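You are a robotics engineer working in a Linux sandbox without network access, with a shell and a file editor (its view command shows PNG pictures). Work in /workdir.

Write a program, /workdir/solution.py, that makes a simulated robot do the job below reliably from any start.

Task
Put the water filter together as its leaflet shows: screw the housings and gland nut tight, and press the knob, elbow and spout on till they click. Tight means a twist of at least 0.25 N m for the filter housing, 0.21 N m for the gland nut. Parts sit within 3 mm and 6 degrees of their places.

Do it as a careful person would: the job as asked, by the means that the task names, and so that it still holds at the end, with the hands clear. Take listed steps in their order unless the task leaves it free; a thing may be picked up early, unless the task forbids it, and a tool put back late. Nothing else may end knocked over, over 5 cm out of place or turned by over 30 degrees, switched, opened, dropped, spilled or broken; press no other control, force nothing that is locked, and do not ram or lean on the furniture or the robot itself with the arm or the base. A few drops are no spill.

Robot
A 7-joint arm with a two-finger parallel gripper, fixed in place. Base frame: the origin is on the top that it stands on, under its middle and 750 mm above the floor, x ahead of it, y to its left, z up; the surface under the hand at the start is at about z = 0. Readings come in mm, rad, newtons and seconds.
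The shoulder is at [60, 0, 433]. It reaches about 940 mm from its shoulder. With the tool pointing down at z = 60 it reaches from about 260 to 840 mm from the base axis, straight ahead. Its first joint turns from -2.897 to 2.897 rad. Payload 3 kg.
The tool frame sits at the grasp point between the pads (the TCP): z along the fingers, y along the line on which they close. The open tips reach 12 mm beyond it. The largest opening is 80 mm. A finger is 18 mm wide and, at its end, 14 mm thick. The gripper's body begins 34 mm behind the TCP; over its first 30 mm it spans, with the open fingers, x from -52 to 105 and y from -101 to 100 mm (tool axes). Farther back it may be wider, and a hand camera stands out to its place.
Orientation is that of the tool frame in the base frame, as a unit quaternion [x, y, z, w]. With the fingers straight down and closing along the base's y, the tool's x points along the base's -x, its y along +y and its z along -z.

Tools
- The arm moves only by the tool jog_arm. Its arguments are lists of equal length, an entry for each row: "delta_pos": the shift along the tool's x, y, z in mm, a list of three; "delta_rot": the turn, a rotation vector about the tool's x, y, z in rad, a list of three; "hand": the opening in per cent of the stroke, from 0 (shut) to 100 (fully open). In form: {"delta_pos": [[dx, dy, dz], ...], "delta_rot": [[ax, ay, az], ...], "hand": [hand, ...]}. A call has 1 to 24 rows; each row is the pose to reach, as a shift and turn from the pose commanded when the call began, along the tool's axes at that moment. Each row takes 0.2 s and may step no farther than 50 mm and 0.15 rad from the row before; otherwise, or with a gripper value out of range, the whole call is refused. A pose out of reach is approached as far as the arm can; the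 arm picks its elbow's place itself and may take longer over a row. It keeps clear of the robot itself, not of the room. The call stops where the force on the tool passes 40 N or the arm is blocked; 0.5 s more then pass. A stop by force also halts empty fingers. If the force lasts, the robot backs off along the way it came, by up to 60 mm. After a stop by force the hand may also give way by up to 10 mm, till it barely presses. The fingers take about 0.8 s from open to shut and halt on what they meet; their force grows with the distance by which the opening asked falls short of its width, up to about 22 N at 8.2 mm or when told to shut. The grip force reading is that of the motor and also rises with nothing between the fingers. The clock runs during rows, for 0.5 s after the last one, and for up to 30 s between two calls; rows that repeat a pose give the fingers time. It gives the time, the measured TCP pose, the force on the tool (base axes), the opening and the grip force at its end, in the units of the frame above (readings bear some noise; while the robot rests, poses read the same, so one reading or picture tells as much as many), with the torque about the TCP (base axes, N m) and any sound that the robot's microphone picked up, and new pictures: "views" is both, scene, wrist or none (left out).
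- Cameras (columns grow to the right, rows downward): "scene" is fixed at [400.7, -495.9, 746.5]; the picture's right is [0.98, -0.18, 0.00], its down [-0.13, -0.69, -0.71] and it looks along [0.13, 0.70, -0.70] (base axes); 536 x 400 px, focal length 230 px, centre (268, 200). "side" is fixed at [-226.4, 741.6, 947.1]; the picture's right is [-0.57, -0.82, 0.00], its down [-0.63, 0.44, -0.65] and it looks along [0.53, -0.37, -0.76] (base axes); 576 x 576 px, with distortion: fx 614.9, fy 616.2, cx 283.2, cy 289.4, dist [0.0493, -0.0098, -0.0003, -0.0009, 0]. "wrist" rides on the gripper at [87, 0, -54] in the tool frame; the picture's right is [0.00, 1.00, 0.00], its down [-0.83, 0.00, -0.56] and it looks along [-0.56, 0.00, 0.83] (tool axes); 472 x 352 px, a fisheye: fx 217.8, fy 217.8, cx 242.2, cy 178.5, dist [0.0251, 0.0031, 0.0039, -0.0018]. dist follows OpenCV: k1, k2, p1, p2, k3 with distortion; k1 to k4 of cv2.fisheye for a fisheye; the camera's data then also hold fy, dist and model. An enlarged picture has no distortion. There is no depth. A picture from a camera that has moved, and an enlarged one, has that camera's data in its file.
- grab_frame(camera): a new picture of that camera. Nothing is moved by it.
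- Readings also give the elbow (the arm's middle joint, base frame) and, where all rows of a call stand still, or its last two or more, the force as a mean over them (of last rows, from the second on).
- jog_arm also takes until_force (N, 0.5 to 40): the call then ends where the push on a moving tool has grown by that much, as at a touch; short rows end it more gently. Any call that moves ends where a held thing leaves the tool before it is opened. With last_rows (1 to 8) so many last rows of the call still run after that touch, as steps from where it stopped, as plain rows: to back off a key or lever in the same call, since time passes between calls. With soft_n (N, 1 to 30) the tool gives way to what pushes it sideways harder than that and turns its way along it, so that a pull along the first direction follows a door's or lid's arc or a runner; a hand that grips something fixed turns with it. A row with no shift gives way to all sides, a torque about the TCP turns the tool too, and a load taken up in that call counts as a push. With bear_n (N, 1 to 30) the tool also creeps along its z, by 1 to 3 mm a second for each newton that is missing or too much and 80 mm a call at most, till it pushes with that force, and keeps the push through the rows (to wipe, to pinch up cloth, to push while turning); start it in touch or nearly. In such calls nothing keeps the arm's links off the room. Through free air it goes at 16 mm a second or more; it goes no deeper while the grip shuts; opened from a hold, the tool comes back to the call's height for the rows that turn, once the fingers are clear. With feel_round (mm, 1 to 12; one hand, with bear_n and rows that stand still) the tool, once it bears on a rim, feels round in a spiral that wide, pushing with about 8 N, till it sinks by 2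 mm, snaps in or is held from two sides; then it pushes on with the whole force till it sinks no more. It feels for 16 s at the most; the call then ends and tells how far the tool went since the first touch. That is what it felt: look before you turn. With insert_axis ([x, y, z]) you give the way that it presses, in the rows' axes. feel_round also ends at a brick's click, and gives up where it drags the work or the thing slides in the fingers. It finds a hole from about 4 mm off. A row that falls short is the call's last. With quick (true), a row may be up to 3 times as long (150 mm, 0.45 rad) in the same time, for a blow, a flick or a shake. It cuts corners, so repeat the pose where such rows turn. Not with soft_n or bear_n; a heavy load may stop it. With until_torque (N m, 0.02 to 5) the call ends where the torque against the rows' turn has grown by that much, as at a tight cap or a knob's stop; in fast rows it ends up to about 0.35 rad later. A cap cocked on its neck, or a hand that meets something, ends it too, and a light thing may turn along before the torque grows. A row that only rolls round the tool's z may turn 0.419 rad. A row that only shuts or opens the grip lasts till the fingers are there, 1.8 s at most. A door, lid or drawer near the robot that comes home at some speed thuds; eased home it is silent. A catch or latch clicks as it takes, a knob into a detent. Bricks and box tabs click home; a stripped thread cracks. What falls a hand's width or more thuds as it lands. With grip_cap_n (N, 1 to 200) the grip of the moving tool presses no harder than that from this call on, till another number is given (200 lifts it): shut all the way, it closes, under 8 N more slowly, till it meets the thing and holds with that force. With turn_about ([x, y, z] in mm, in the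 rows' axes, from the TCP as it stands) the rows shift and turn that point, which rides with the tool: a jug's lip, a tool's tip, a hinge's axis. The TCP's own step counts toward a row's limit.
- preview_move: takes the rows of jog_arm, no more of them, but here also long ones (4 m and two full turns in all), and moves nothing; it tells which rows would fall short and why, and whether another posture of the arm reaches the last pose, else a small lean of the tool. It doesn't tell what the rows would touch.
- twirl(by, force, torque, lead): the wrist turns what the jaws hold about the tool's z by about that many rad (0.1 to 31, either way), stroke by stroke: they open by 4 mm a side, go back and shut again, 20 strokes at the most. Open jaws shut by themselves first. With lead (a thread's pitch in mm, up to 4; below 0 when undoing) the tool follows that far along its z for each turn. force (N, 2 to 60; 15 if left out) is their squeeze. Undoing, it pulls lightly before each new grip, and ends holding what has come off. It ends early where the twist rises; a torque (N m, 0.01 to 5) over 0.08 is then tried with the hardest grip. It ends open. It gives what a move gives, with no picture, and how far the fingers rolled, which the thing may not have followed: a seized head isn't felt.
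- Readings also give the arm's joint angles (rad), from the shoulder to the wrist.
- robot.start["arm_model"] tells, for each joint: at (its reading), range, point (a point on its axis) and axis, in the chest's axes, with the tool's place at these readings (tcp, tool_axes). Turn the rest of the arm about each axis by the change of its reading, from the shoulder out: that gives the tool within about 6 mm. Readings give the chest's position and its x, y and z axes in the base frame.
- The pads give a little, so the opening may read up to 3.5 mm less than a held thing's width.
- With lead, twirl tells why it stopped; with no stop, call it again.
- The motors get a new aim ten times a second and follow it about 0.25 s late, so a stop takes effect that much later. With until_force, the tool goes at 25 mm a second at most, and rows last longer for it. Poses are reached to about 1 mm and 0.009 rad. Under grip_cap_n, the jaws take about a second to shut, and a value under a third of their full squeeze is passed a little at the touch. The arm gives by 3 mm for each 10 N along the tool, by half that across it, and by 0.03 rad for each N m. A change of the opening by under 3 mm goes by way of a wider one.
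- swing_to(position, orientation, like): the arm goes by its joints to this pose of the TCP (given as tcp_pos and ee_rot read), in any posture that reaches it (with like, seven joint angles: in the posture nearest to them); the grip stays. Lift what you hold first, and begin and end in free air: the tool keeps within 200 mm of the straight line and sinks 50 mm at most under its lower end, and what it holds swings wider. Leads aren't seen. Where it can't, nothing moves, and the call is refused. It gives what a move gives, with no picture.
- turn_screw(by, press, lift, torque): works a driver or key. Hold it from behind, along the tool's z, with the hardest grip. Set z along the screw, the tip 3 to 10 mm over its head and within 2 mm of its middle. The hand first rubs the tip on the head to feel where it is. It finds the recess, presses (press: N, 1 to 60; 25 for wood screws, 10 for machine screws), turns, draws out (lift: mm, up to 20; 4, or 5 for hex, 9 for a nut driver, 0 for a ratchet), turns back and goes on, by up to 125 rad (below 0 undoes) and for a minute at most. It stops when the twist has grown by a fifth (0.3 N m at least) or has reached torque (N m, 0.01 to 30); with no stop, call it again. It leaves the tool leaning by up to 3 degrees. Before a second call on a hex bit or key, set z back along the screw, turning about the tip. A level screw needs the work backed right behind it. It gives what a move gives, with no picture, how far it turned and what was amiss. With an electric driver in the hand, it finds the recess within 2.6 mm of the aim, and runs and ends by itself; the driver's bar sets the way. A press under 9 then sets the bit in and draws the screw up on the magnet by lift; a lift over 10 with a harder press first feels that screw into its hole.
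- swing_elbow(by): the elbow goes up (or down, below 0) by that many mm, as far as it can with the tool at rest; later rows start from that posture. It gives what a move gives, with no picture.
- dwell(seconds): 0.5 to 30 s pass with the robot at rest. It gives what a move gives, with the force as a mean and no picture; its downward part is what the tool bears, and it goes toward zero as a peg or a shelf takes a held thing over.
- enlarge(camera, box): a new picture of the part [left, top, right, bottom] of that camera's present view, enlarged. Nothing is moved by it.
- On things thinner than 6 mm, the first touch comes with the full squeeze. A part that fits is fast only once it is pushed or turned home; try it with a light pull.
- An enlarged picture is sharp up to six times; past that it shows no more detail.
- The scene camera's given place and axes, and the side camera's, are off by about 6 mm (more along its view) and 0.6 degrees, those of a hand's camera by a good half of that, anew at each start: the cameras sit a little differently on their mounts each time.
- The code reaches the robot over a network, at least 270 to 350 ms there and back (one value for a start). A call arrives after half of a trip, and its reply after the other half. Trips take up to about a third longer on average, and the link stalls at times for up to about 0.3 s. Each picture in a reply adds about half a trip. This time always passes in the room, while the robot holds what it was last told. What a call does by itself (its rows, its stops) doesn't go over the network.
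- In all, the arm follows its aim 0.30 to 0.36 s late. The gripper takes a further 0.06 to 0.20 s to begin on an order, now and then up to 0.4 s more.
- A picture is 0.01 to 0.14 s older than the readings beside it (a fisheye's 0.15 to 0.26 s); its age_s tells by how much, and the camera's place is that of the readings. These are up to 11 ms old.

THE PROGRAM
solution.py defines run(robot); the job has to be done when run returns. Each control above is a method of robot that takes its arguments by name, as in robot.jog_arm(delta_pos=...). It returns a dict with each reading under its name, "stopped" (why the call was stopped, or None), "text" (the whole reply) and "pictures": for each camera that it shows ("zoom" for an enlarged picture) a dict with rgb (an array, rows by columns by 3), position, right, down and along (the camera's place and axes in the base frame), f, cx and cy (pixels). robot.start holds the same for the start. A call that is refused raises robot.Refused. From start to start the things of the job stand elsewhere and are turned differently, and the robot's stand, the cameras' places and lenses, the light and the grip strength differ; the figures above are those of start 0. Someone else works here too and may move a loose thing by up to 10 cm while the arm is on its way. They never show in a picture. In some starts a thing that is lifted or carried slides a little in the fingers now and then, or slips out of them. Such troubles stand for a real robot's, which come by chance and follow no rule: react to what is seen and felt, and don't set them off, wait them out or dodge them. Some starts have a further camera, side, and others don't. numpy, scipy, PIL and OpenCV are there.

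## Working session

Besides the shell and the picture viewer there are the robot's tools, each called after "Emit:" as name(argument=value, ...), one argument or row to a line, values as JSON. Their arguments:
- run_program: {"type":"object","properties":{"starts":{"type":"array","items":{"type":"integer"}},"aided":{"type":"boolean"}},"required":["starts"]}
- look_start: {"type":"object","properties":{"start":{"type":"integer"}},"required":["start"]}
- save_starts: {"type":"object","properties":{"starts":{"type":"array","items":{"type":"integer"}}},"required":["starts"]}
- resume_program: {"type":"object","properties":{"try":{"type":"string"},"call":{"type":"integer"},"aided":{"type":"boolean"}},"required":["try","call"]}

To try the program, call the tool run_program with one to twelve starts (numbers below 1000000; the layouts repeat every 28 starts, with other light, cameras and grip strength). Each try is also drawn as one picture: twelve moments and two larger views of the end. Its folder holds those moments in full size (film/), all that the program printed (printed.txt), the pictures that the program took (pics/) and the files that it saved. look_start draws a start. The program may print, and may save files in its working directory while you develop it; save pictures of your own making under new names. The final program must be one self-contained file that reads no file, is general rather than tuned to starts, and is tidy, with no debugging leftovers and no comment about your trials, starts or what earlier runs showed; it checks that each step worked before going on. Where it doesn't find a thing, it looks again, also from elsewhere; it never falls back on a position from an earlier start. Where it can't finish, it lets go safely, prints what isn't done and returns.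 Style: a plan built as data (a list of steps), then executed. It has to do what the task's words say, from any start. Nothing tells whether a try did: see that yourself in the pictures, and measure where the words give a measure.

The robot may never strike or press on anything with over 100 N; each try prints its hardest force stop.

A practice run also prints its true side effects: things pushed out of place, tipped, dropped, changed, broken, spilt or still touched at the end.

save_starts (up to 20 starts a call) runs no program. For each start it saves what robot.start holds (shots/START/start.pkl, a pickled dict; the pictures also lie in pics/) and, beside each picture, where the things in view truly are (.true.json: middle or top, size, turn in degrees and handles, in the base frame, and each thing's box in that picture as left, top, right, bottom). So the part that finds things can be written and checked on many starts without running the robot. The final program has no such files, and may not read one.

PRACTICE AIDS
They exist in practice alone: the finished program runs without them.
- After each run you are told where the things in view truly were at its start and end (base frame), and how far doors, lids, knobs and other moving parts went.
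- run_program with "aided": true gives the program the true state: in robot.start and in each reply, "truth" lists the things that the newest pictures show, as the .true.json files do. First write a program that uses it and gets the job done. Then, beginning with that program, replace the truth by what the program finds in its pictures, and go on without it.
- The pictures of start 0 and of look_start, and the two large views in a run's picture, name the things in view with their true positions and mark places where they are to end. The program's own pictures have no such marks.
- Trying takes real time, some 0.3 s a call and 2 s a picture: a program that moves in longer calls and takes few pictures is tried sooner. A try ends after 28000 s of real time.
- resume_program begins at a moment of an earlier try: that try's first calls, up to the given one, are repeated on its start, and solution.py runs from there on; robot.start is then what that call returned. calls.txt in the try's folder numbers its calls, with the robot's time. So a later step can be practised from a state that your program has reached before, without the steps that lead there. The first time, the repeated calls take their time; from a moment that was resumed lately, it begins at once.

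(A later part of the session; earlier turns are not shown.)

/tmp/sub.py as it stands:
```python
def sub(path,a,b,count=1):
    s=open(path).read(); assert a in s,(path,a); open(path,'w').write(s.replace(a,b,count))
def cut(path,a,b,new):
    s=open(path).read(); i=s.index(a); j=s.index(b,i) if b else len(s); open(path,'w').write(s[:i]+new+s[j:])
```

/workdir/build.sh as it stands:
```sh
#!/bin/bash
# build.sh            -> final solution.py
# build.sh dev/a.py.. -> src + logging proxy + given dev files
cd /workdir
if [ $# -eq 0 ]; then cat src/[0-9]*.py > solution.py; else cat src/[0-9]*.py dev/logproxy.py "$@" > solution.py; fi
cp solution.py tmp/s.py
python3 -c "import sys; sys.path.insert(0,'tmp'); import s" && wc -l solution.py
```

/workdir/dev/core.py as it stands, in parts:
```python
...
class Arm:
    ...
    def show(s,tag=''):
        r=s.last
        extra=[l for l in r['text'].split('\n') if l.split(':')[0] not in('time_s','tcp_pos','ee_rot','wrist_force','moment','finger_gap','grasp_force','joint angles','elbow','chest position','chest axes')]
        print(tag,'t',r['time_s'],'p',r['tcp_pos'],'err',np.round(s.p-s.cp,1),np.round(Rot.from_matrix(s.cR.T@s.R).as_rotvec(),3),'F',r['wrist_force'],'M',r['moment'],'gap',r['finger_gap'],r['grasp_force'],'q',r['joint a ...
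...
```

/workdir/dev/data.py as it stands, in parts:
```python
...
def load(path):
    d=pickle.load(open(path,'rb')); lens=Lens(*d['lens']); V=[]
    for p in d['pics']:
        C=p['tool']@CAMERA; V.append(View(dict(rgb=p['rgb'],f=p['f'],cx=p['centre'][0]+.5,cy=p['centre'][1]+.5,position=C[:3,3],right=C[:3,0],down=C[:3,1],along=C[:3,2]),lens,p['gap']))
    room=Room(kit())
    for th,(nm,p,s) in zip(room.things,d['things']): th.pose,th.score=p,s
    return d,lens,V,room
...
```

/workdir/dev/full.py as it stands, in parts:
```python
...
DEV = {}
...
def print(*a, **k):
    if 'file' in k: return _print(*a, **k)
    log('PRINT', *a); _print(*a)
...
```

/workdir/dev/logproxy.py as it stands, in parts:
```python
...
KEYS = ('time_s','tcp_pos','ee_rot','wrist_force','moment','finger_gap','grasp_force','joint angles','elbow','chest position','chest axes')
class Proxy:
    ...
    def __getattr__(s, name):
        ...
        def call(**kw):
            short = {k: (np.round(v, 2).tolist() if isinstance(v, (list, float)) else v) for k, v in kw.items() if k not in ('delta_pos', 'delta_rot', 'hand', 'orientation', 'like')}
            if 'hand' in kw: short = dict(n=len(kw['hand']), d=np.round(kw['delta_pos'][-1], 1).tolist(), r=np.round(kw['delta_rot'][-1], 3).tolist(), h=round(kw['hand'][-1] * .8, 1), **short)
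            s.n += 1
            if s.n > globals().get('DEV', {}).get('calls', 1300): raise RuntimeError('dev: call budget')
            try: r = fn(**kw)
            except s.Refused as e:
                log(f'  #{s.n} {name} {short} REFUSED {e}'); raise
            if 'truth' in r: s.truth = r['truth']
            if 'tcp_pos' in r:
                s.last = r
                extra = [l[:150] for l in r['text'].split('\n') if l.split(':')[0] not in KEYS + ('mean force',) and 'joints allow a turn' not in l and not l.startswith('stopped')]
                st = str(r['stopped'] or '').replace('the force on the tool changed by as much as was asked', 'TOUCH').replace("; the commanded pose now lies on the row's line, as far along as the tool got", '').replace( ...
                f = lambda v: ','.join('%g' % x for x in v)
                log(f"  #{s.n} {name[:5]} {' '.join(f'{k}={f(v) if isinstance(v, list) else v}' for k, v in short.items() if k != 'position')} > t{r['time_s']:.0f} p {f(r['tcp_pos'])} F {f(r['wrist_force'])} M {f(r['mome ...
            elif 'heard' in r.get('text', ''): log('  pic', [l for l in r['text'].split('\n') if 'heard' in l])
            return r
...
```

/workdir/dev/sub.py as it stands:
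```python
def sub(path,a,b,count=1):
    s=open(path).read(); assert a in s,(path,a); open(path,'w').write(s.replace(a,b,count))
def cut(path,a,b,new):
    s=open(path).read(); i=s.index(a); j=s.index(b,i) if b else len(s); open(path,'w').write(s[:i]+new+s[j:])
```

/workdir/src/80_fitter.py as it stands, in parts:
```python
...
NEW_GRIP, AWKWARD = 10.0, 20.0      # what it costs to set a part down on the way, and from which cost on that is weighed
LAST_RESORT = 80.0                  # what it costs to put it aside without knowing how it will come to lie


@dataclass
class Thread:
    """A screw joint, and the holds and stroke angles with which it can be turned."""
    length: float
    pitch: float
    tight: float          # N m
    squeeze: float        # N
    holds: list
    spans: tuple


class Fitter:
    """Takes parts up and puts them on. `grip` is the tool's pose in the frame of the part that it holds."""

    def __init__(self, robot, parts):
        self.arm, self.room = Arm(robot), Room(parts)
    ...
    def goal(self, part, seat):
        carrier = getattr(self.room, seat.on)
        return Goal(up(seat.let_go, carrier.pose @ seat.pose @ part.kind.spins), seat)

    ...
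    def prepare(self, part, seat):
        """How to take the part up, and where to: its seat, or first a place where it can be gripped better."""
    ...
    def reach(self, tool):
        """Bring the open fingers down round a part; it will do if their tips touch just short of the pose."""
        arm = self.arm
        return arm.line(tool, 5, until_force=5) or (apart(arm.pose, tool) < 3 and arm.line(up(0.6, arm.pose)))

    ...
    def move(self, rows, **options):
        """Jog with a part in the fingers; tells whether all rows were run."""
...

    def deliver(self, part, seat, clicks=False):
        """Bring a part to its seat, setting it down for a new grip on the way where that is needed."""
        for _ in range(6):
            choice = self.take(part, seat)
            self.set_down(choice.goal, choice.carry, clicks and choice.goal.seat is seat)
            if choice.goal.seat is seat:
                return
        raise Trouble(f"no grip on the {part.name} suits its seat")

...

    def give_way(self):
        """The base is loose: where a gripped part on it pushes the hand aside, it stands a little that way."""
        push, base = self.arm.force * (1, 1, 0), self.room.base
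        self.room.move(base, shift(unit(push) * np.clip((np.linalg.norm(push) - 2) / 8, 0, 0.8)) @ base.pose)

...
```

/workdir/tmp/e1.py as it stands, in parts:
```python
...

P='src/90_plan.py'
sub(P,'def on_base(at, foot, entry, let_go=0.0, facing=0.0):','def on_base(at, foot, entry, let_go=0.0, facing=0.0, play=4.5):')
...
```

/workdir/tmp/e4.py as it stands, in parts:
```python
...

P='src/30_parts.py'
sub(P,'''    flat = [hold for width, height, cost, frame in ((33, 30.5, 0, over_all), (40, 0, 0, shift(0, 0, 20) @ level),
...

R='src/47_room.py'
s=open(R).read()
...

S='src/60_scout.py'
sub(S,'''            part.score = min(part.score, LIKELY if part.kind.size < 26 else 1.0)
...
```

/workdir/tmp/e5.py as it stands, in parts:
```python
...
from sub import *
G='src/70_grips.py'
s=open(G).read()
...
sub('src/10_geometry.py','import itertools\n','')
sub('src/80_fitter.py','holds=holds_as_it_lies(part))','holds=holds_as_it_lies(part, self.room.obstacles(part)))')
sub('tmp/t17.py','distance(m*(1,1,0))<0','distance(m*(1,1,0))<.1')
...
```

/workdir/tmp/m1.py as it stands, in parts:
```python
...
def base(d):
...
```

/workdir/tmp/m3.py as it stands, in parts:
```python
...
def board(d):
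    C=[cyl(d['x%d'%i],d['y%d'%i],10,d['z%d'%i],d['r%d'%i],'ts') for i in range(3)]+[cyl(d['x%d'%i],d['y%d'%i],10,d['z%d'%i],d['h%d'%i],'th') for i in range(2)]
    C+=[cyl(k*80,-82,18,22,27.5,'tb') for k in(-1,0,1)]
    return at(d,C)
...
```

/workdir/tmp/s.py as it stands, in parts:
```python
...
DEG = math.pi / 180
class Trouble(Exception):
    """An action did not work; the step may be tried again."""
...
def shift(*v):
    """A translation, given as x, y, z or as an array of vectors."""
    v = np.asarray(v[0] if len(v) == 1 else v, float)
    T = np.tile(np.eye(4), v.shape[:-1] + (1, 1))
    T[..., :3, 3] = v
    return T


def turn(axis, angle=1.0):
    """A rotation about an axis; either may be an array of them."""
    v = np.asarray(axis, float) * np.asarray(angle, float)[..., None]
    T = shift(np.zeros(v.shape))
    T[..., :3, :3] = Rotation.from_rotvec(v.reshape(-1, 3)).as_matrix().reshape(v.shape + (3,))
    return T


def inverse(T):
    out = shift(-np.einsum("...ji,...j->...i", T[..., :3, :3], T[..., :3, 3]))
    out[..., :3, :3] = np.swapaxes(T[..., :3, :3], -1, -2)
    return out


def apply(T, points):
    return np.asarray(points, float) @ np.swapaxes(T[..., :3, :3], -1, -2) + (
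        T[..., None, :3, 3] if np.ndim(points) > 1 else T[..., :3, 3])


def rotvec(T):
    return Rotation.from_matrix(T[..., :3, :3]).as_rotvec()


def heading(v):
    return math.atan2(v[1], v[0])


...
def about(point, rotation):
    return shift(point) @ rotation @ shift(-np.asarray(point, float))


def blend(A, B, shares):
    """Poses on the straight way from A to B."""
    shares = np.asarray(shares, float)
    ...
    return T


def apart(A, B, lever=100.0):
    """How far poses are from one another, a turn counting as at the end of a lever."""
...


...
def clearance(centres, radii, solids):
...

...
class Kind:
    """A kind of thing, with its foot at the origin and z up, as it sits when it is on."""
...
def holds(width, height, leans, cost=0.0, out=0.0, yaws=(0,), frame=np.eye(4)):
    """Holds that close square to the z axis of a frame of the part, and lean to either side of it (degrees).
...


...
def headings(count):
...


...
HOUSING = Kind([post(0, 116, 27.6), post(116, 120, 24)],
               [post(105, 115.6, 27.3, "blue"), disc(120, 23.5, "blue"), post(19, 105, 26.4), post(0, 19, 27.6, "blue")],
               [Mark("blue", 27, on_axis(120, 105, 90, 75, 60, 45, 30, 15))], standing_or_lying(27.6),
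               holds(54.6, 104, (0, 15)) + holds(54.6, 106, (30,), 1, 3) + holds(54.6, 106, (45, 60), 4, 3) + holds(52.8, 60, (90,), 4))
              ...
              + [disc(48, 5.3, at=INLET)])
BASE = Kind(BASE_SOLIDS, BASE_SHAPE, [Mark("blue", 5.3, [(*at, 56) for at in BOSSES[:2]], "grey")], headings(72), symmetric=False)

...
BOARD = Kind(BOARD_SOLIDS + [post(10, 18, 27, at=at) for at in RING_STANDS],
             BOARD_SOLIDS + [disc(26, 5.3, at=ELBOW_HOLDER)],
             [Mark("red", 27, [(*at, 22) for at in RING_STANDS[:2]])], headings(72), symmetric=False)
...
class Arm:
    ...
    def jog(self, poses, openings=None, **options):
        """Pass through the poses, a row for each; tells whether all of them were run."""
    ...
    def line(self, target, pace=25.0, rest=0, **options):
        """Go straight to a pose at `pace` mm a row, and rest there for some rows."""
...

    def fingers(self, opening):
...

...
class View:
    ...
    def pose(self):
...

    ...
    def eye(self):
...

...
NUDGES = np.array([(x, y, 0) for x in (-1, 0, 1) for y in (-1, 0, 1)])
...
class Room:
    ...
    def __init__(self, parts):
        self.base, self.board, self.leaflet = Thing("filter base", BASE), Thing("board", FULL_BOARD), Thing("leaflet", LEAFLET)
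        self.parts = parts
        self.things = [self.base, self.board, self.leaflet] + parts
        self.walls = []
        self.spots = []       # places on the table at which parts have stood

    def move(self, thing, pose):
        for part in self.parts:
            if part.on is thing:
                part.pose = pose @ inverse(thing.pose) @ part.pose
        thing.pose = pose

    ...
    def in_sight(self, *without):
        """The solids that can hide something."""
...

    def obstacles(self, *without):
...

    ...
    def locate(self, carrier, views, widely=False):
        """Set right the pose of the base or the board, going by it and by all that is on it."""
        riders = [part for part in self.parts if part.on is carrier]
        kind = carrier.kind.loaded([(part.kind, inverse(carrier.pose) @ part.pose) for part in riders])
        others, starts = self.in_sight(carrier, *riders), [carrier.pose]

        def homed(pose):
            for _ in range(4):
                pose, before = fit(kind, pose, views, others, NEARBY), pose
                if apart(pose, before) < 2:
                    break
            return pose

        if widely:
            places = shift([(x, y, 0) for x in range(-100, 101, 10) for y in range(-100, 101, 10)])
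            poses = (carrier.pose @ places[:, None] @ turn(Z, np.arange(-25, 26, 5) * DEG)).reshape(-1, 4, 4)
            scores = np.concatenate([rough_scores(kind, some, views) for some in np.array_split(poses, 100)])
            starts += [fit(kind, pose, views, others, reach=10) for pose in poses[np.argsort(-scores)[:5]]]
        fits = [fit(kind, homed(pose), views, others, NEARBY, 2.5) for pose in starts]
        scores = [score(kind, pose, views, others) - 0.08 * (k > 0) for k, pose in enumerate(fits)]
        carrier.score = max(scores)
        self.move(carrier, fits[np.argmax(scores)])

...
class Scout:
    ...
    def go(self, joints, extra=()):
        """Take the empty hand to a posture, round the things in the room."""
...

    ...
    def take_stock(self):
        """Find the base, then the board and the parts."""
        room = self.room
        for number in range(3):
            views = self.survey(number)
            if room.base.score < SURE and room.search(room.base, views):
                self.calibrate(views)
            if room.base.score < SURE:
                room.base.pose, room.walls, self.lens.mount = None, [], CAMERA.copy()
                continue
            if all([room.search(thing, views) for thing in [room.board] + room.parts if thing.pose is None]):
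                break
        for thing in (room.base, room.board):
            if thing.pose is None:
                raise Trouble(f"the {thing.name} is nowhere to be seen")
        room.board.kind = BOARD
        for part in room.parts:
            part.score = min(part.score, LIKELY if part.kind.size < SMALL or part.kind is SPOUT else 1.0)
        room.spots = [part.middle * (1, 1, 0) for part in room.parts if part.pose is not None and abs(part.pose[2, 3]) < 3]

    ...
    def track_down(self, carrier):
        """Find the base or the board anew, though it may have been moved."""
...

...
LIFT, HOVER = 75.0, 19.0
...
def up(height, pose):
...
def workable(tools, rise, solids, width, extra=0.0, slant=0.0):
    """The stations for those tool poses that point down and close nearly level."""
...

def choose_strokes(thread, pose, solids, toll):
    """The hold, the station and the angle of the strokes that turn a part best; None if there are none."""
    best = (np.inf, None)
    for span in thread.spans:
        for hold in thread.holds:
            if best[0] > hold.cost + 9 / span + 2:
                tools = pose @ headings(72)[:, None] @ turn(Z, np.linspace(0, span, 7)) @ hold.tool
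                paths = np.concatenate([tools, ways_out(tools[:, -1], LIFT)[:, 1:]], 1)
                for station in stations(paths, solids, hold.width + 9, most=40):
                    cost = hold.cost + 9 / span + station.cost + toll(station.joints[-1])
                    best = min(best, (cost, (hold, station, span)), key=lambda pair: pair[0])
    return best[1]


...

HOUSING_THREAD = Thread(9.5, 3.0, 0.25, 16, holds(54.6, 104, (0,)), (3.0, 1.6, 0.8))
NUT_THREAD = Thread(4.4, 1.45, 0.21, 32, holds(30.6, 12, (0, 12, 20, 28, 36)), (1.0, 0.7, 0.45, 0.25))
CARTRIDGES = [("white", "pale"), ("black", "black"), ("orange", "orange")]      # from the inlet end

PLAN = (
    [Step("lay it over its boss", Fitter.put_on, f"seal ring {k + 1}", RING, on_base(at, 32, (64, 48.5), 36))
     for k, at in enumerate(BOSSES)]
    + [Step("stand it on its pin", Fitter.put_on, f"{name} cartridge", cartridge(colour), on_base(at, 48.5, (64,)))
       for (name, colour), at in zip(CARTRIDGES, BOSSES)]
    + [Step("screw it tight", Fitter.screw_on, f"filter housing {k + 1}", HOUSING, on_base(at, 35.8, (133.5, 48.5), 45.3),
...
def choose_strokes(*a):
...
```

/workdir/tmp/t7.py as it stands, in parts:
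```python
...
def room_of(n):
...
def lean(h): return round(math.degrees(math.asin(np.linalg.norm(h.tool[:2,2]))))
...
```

```bash
cd /workdir && ./build.sh dev/full.py && cat > tmp/t24.py <<'E'
import sys; sys.path.insert(0,'/workdir/tmp'); sys.path.insert(0,'/workdir/dev')
from t7 import *
f,parts=room_of(1); room=f.room
d=pickle.load(open(sorted(glob.glob('/workdir/runs/*_start1/room.pkl'))[-1],'rb')) if glob.glob('/workdir/runs/*_start1/room.pkl') else None
if d:
    seen={nm:p for nm,p,_ in d['things']}; print({k:show(v) for k,v in seen.items() if v is not None and k in('leaflet',)})
    if seen.get('leaflet') is not None: room.leaflet.pose=seen['leaflet']
print(show(room.leaflet.pose))
b0=room.base.pose
for s,q in list(zip(PLAN,parts))[:12]: q.on=room.base; q.pose=b0@s.seat.pose
step,p=PLAN[12],parts[12]
for th in (0,-8,-14,-20,-26):
  for dx,dy in ((0,0),(0,20),(0,40),(20,0),(40,0),(28,28)):
    room.move(room.base,shift(dx,dy,0)@b0@turn(Z,th*DEG))
    solids=room.obstacles(p); goal=f.goal(p,step.seat); out=[]
    for h in p.kind.holds:
        pl=workable(goal.poses@h.tool,goal.rise,solids,h.width)
        if pl: out.append(f'{lean(h)}w{h.width}:{pl[0].cost:.0f}')
    print(th,dx,dy,goal.poses[0,:2,3].round(),out)
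E
time python3 tmp/t24.py
```

```text
2007 solution.py
(290.0,495.0,0.0) yaw 0.0 tilt 0
0 0 0 [128. 215.] []
0 0 20 [128. 235.] []
0 0 40 [128. 255.] []
0 20 0 [148. 215.] []
0 40 0 [168. 215.] []
0 28 28 [156. 243.] []
-8 0 0 [130. 238.] []
-8 0 20 [130. 258.] []
-8 0 40 [130. 278.] []
-8 20 0 [150. 238.] []
-8 40 0 [170. 238.] []
-8 28 28 [158. 266.] []
-14 0 0 [133. 254.] []
-14 0 20 [133. 274.] []
-14 0 40 [133. 294.] []
-14 20 0 [153. 254.] []
-14 40 0 [173. 254.] []
-14 28 28 [161. 282.] []
-20 0 0 [138. 270.] []
-20 0 20 [138. 290.] []
-20 0 40 [138. 310.] ['25w16:6', '35w16:3']
-20 20 0 [158. 270.] []
-20 40 0 [178. 270.] []
-20 28 28 [166. 298.] []
-26 0 0 [144. 286.] []
-26 0 20 [144. 306.] ['25w16:6', '35w16:3']
-26 0 40 [144. 326.] ['25w16:5', '35w16:3']
-26 20 0 [164. 286.] []
-26 40 0 [184. 286.] []
-26 28 28 [172. 314.] ['25w16:5', '35w16:3']
real	0m2.269s
user	0m2.392s
sys	0m0.041s
```

```bash
cd /workdir && grep -n "def blend" -A8 src/10_geometry.py; grep -n "def clearance" -A8 src/10_geometry.py;  grep -n "def gaps" -A14 src/10_geometry.py; grep -n "def about" -A4 src/10_geometry.py; sed -n 1,22p src/10_geometry.py
```

```text
87:def blend(A, B, shares):
88-    """Poses on the straight way from A to B."""
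89-    shares = np.asarray(shares, float)
90-    T = A @ turn(rotvec(inverse(A) @ B), shares)
91-    T[..., :3, 3] = A[:3, 3] + shares[..., None] * (B[:3, 3] - A[:3, 3])
92-    return T
93-
94-
95-def apart(A, B, lever=100.0):
176:def clearance(centres, radii, solids):
177-    return gaps(centres, radii, solids).min(-1)
164:def gaps(centres, radii, solids, enough=50.0):
165-    """The gaps (n, solids) between sets of spheres (n, k, 3) and the solids, counted up to `enough`."""
166-    found = np.full((len(centres), len(solids) + 1), enough)
167-    middle = centres.mean(1)
168-    spread = (np.linalg.norm(centres - middle[:, None], axis=-1) + radii).max(-1) + enough
169-    for k, solid in enumerate(solids):
170-        near = solid.distance(middle) < spread
171-        if near.any():
172-            found[near, k] = np.minimum((solid.distance(centres[near]) - radii).min(-1), enough)
173-    return found
174-
175-
176-def clearance(centres, radii, solids):
177-    return gaps(centres, radii, solids).min(-1)
83:def about(point, rotation):
84-    return shift(point) @ rotation @ shift(-np.asarray(point, float))
85-
86-
87-def blend(A, B, shares):
"""Assemble the water filter as its leaflet shows.

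Lengths are in mm and angles in rad. Poses are 4x4 matrices in the robot's base frame.
The hand camera finds the filter base, is calibrated on it, and then finds every part by
fitting the part's outline to the picture. Grips and arm postures are chosen against a
model of the room, and each part is checked by feel and by sight once it is on.
"""
import heapq
import math
from contextlib import suppress
from dataclasses import dataclass, field, replace

import cv2
import numpy as np
from scipy.spatial.transform import Rotation

X, Y, Z = np.eye(3)
DEG = math.pi / 180


class Trouble(Exception):
    """An action did not work; the step may be tried again."""
```

```bash
cd /workdir && python3 - <<'E'
import sys; sys.path.insert(0,'dev')
from sub import *
sub('src/70_grips.py','''def choose_strokes(thread, pose, solids, toll):
    """The hold, the station and the angle of the strokes that turn a part best; None if there are none."""''','''def choose_strokes(thread, pose, solids, toll, drift=0 * Z):
    """The hold, the station and the angle of the strokes that turn a part best; None if there are none.
    A stroke may also take the part along by `drift`."""''')
sub('src/70_grips.py','''                tools = pose @ headings(72)[:, None] @ turn(Z, np.linspace(0, span, 7)) @ hold.tool
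''','''                tools = shift(np.linspace(drift, 0 * Z, 7)) @ pose @ headings(72)[:, None] @ turn(Z, np.linspace(0, span, 7)) @ hold.tool
''')
sub('src/47_room.py','''        self.walls = []
''','''        self.walls = []
        self.home = None      # where the base stood at first
''')
sub('src/47_room.py','''    def move(self, thing, pose):
        for part in self.parts:
            if part.on is thing:
                part.pose = pose @ inverse(thing.pose) @ part.pose
''','''    def riders(self, carrier):
        return [part for part in self.parts if part.on is carrier]

    def move(self, thing, pose):
        for part in self.riders(thing):
            part.pose = pose @ inverse(thing.pose) @ part.pose
''')
sub('src/47_room.py','riders = [part for part in self.parts if part.on is carrier]\n        kind','riders = self.riders(carrier)\n        kind')
sub('src/60_scout.py','''        room.board.kind = BOARD
''','''        room.home, room.board.kind = room.base.pose, BOARD
''')
sub('src/80_fitter.py','''    def deliver(self, part, seat, clicks=False):
        """Bring a part to its seat, setting it down for a new grip on the way where that is needed."""
''','''    def deliver(self, part, seat, clicks=False):
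        """Bring a part to its seat, setting it down for a new grip on the way where that is needed."""
        self.make_room(part, seat)
''')
sub('src/80_fitter.py','''    def give_way(self):''','''    def gets_at(self, part, seat, pose):
        """Whether the hand could put the part on its seat with the base at a pose."""
        room, before = self.room, self.room.base.pose
        room.move(room.base, pose)
        goal, solids = self.goal(part, seat), room.obstacles(part)
        room.move(room.base, before)
        return any(workable(goal.poses @ hold.tool, goal.rise, solids, hold.width) for hold in part.kind.holds)

    def make_room(self, part, seat):
        """Where the hand cannot get at a seat, slide the base a little by the housings on it, one end at a time."""
        room, base = self.room, self.room.base
        handles = [rider for rider in room.riders(base) if rider.kind is HOUSING]
        if not handles or self.gets_at(part, seat, base.pose):
            return
        others = room.in_sight(base, *room.riders(base))
        ways = (blend(base.pose, pose, np.linspace(0.1, 1, 10)) for pose in room.home @ NUDGES)
        goal = next((way[-1] for way in ways if clearance(apply(way, BASE_RIM), 0, others).min() > 8
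                     and self.gets_at(part, seat, way[-2]) and self.gets_at(part, seat, way[-1])), None)
        for _ in range(0 if goal is None else 6):
            rest = goal @ inverse(base.pose)
            handle = max(handles, key=lambda handle: apart(rest @ handle.pose, handle.pose, 0))
            if apart(rest @ handle.pose, handle.pose, 0) < 6 and self.gets_at(part, seat, base.pose):
                break
            self.drag(handle, rest)

    def drag(self, housing, motion):
        """Take a housing where a motion of the base would, with a turn of the hand that can only tighten it."""
        arm, thread = self.arm, replace(HOUSING_THREAD, spans=(0.1 + max(-rotvec(motion)[2], 0),))
        strokes = choose_strokes(thread, housing.pose, self.room.obstacles(housing), self.toll,
                                 apply(motion, housing.middle) - housing.middle)
        if not strokes:
            raise Trouble("there is no room to slide the base")
        hold, station, _ = strokes
        arm.fingers(hold.width + 9)
        self.scout.go(station.joints[-1])
        if self.reach(station.poses[6]):
            arm.jog([arm.aim], [0], grip_cap_n=thread.squeeze)
            arm.line(station.poses[0], 2.5, rest=2, until_force=25)
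        arm.fingers(hold.width + 9)
        arm.line(up(LIFT, arm.aim), 12)
        self.scout.track_down(self.room.base)

    def give_way(self):''')
sub('src/80_fitter.py','''    spans: tuple

''','''    spans: tuple


HOUSING_THREAD = Thread(9.5, 3.0, 0.25, 16, holds(54.6, 104, (0,)), (3.0, 1.6, 0.8))
NUT_THREAD = Thread(4.4, 1.45, 0.21, 32, holds(30.6, 12, (0, 12, 20, 28, 36)), (1.0, 0.7, 0.45, 0.25))

''')
sub('src/90_plan.py','''HOUSING_THREAD = Thread(9.5, 3.0, 0.25, 16, holds(54.6, 104, (0,)), (3.0, 1.6, 0.8))
NUT_THREAD = Thread(4.4, 1.45, 0.21, 32, holds(30.6, 12, (0, 12, 20, 28, 36)), (1.0, 0.7, 0.45, 0.25))
''','')
sub('src/80_fitter.py','''LAST_RESORT = 80.0  ''','''LAST_RESORT = 80.0  ''')
sub('src/80_fitter.py','''

@dataclass
class Thread:''','''NUDGES = np.array(sorted(      # how the base may be slid and still be in its place, the least first
    (shift(x, y, 0) @ turn(Z, angle * DEG) for x in range(-36, 37, 12) for y in range(-36, 37, 12) for angle in range(-24, 25, 6)
     if math.hypot(x, y) < 39), key=lambda pose: apart(pose, np.eye(4))))


@dataclass
class Thread:''')
sub('src/30_parts.py','''BASE = Kind(''','''BASE_RIM = np.array([(u, v, 16) for u in np.linspace(-185, 185, 25) for v in np.linspace(-55, 55, 8)])
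BASE = Kind(''')
E
sed -n 95,100p src/10_geometry.py; ./build.sh dev/full.py; cat > tmp/t25.py <<'E'
import sys; sys.path.insert(0,'/workdir/tmp'); sys.path.insert(0,'/workdir/dev')
from t7 import *
import s as S_
f,parts=room_of(1); room=f.room; b0=room.home=room.base.pose
for s,q in list(zip(PLAN,parts))[:12]: q.on=room.base; q.pose=b0@s.seat.pose
step,p=PLAN[12],parts[12]
def drag(h,m):
    th=replace(HOUSING_THREAD, spans=(0.1 + max(-rotvec(m)[2], 0),))
    st=choose_strokes(th,h.pose,room.obstacles(h),f.toll,apply(m,h.middle)-h.middle)
    print(h.name, show(m@room.base.pose), st and (st[1].cost, st[1].poses[0,:3,3], st[1].poses[6,:3,3], heading(st[1].poses[6,:3,1])/DEG))
    piv=apply(room.base.pose,(160 if '1' in h.name else -160,0,0)); a=h.middle*(1,1,0); b=apply(m,a)
    room.move(room.base, shift(b-a)@about(a,turn(Z,heading(b-piv)-heading(a-piv)))@room.base.pose); print('  ->',show(room.base.pose))
f.drag=drag
t=time.time(); f.make_room(p,step.seat); print(time.time()-t)
for step,p in list(zip(PLAN,parts))[12:]:
    ch=f.prepare(p,step.seat); print(p.name,ch.cost,ch.goal.seat.on)
E
python3 tmp/t25.py
```

```text
def apart(A, B, lever=100.0):
    """How far poses are from one another, a turn counting as at the end of a lever."""
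    step = inverse(A) @ B
    return np.hypot(np.linalg.norm(step[..., :3, 3], axis=-1), lever * np.linalg.norm(rotvec(step), axis=-1))


2060 solution.py
filter housing 1 (290.0,251.0,0.0) yaw -24.0 tilt 0 (np.float64(5.113652096307491), array([198.65, 291.67, 139.8 ]), array([190. , 215. , 139.8]), 34.72957795130814)
  -> (294.3,262.5,0.0) yaw -17.0 tilt 0
filter housing 3 (290.0,251.0,0.0) yaw -24.0 tilt 0 (np.float64(2.4620771343022367), array([348.47, 224.97, 139.8 ]), array([355.51, 243.82, 139.8 ]), -159.19822489195454)
  -> (289.2,249.1,0.0) yaw -22.1 tilt 0
12.428045272827148Traceback (most recent call last):
  File "/workdir/tmp/t25.py", line 16, in <module>
    ch=f.prepare(p,step.seat); print(p.name,ch.cost,ch.goal.seat.on)
  File "/workdir/tmp/s.py", line 2007, in new
    if after: after(self, out, state, time.process_time() - t0, *a, **k)
              ~~~~~^^^^^^^^^^^^^^^^^^^^^^^^^^^^^^^^^^^^^^^^^^^^^^^^^^^^^
  File "/workdir/tmp/s.py", line 2017, in <lambda>
    hook(Fitter, 'prepare', lambda s, c, _, dt, p, seat: log(f'PREP {p.name} at {S(p.pose)} {truth_error(p)} cost {c.cost:.0f} lean {lean_of(c.hold)} w{c.hold.width} to {c.goal.seat.on or "table"} cpu {dt:.0f}'))
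                                                                                             ~~~~~~~~~~~^^^
  File "/workdir/tmp/s.py", line 1996, in truth_error
    T = DEV['r'].truth
        ~~~^^^^^
KeyError: 'r'
```

```bash
cd /workdir && python3 - <<'E'
import sys; sys.path.insert(0,'dev')
from sub import *
sub('dev/logproxy.py',''', st, extra or '')''',''', st, extra or '', *[f"yaw {t['yaw']}" for t in s.truth or [] if 'nut' in t['name'] and DEV.get('step') == 'gland nut'])''')
sub('dev/logproxy.py',"if l.split(':')[0] not in KEYS + ('mean force',)","if l.split(':')[0] not in KEYS + ('mean force', 'stops so far')")
sub('dev/logproxy.py',"get('calls', 1300)","get('calls', 1500)")
E
./build.sh dev/full.py
```

```text
2060 solution.py
```

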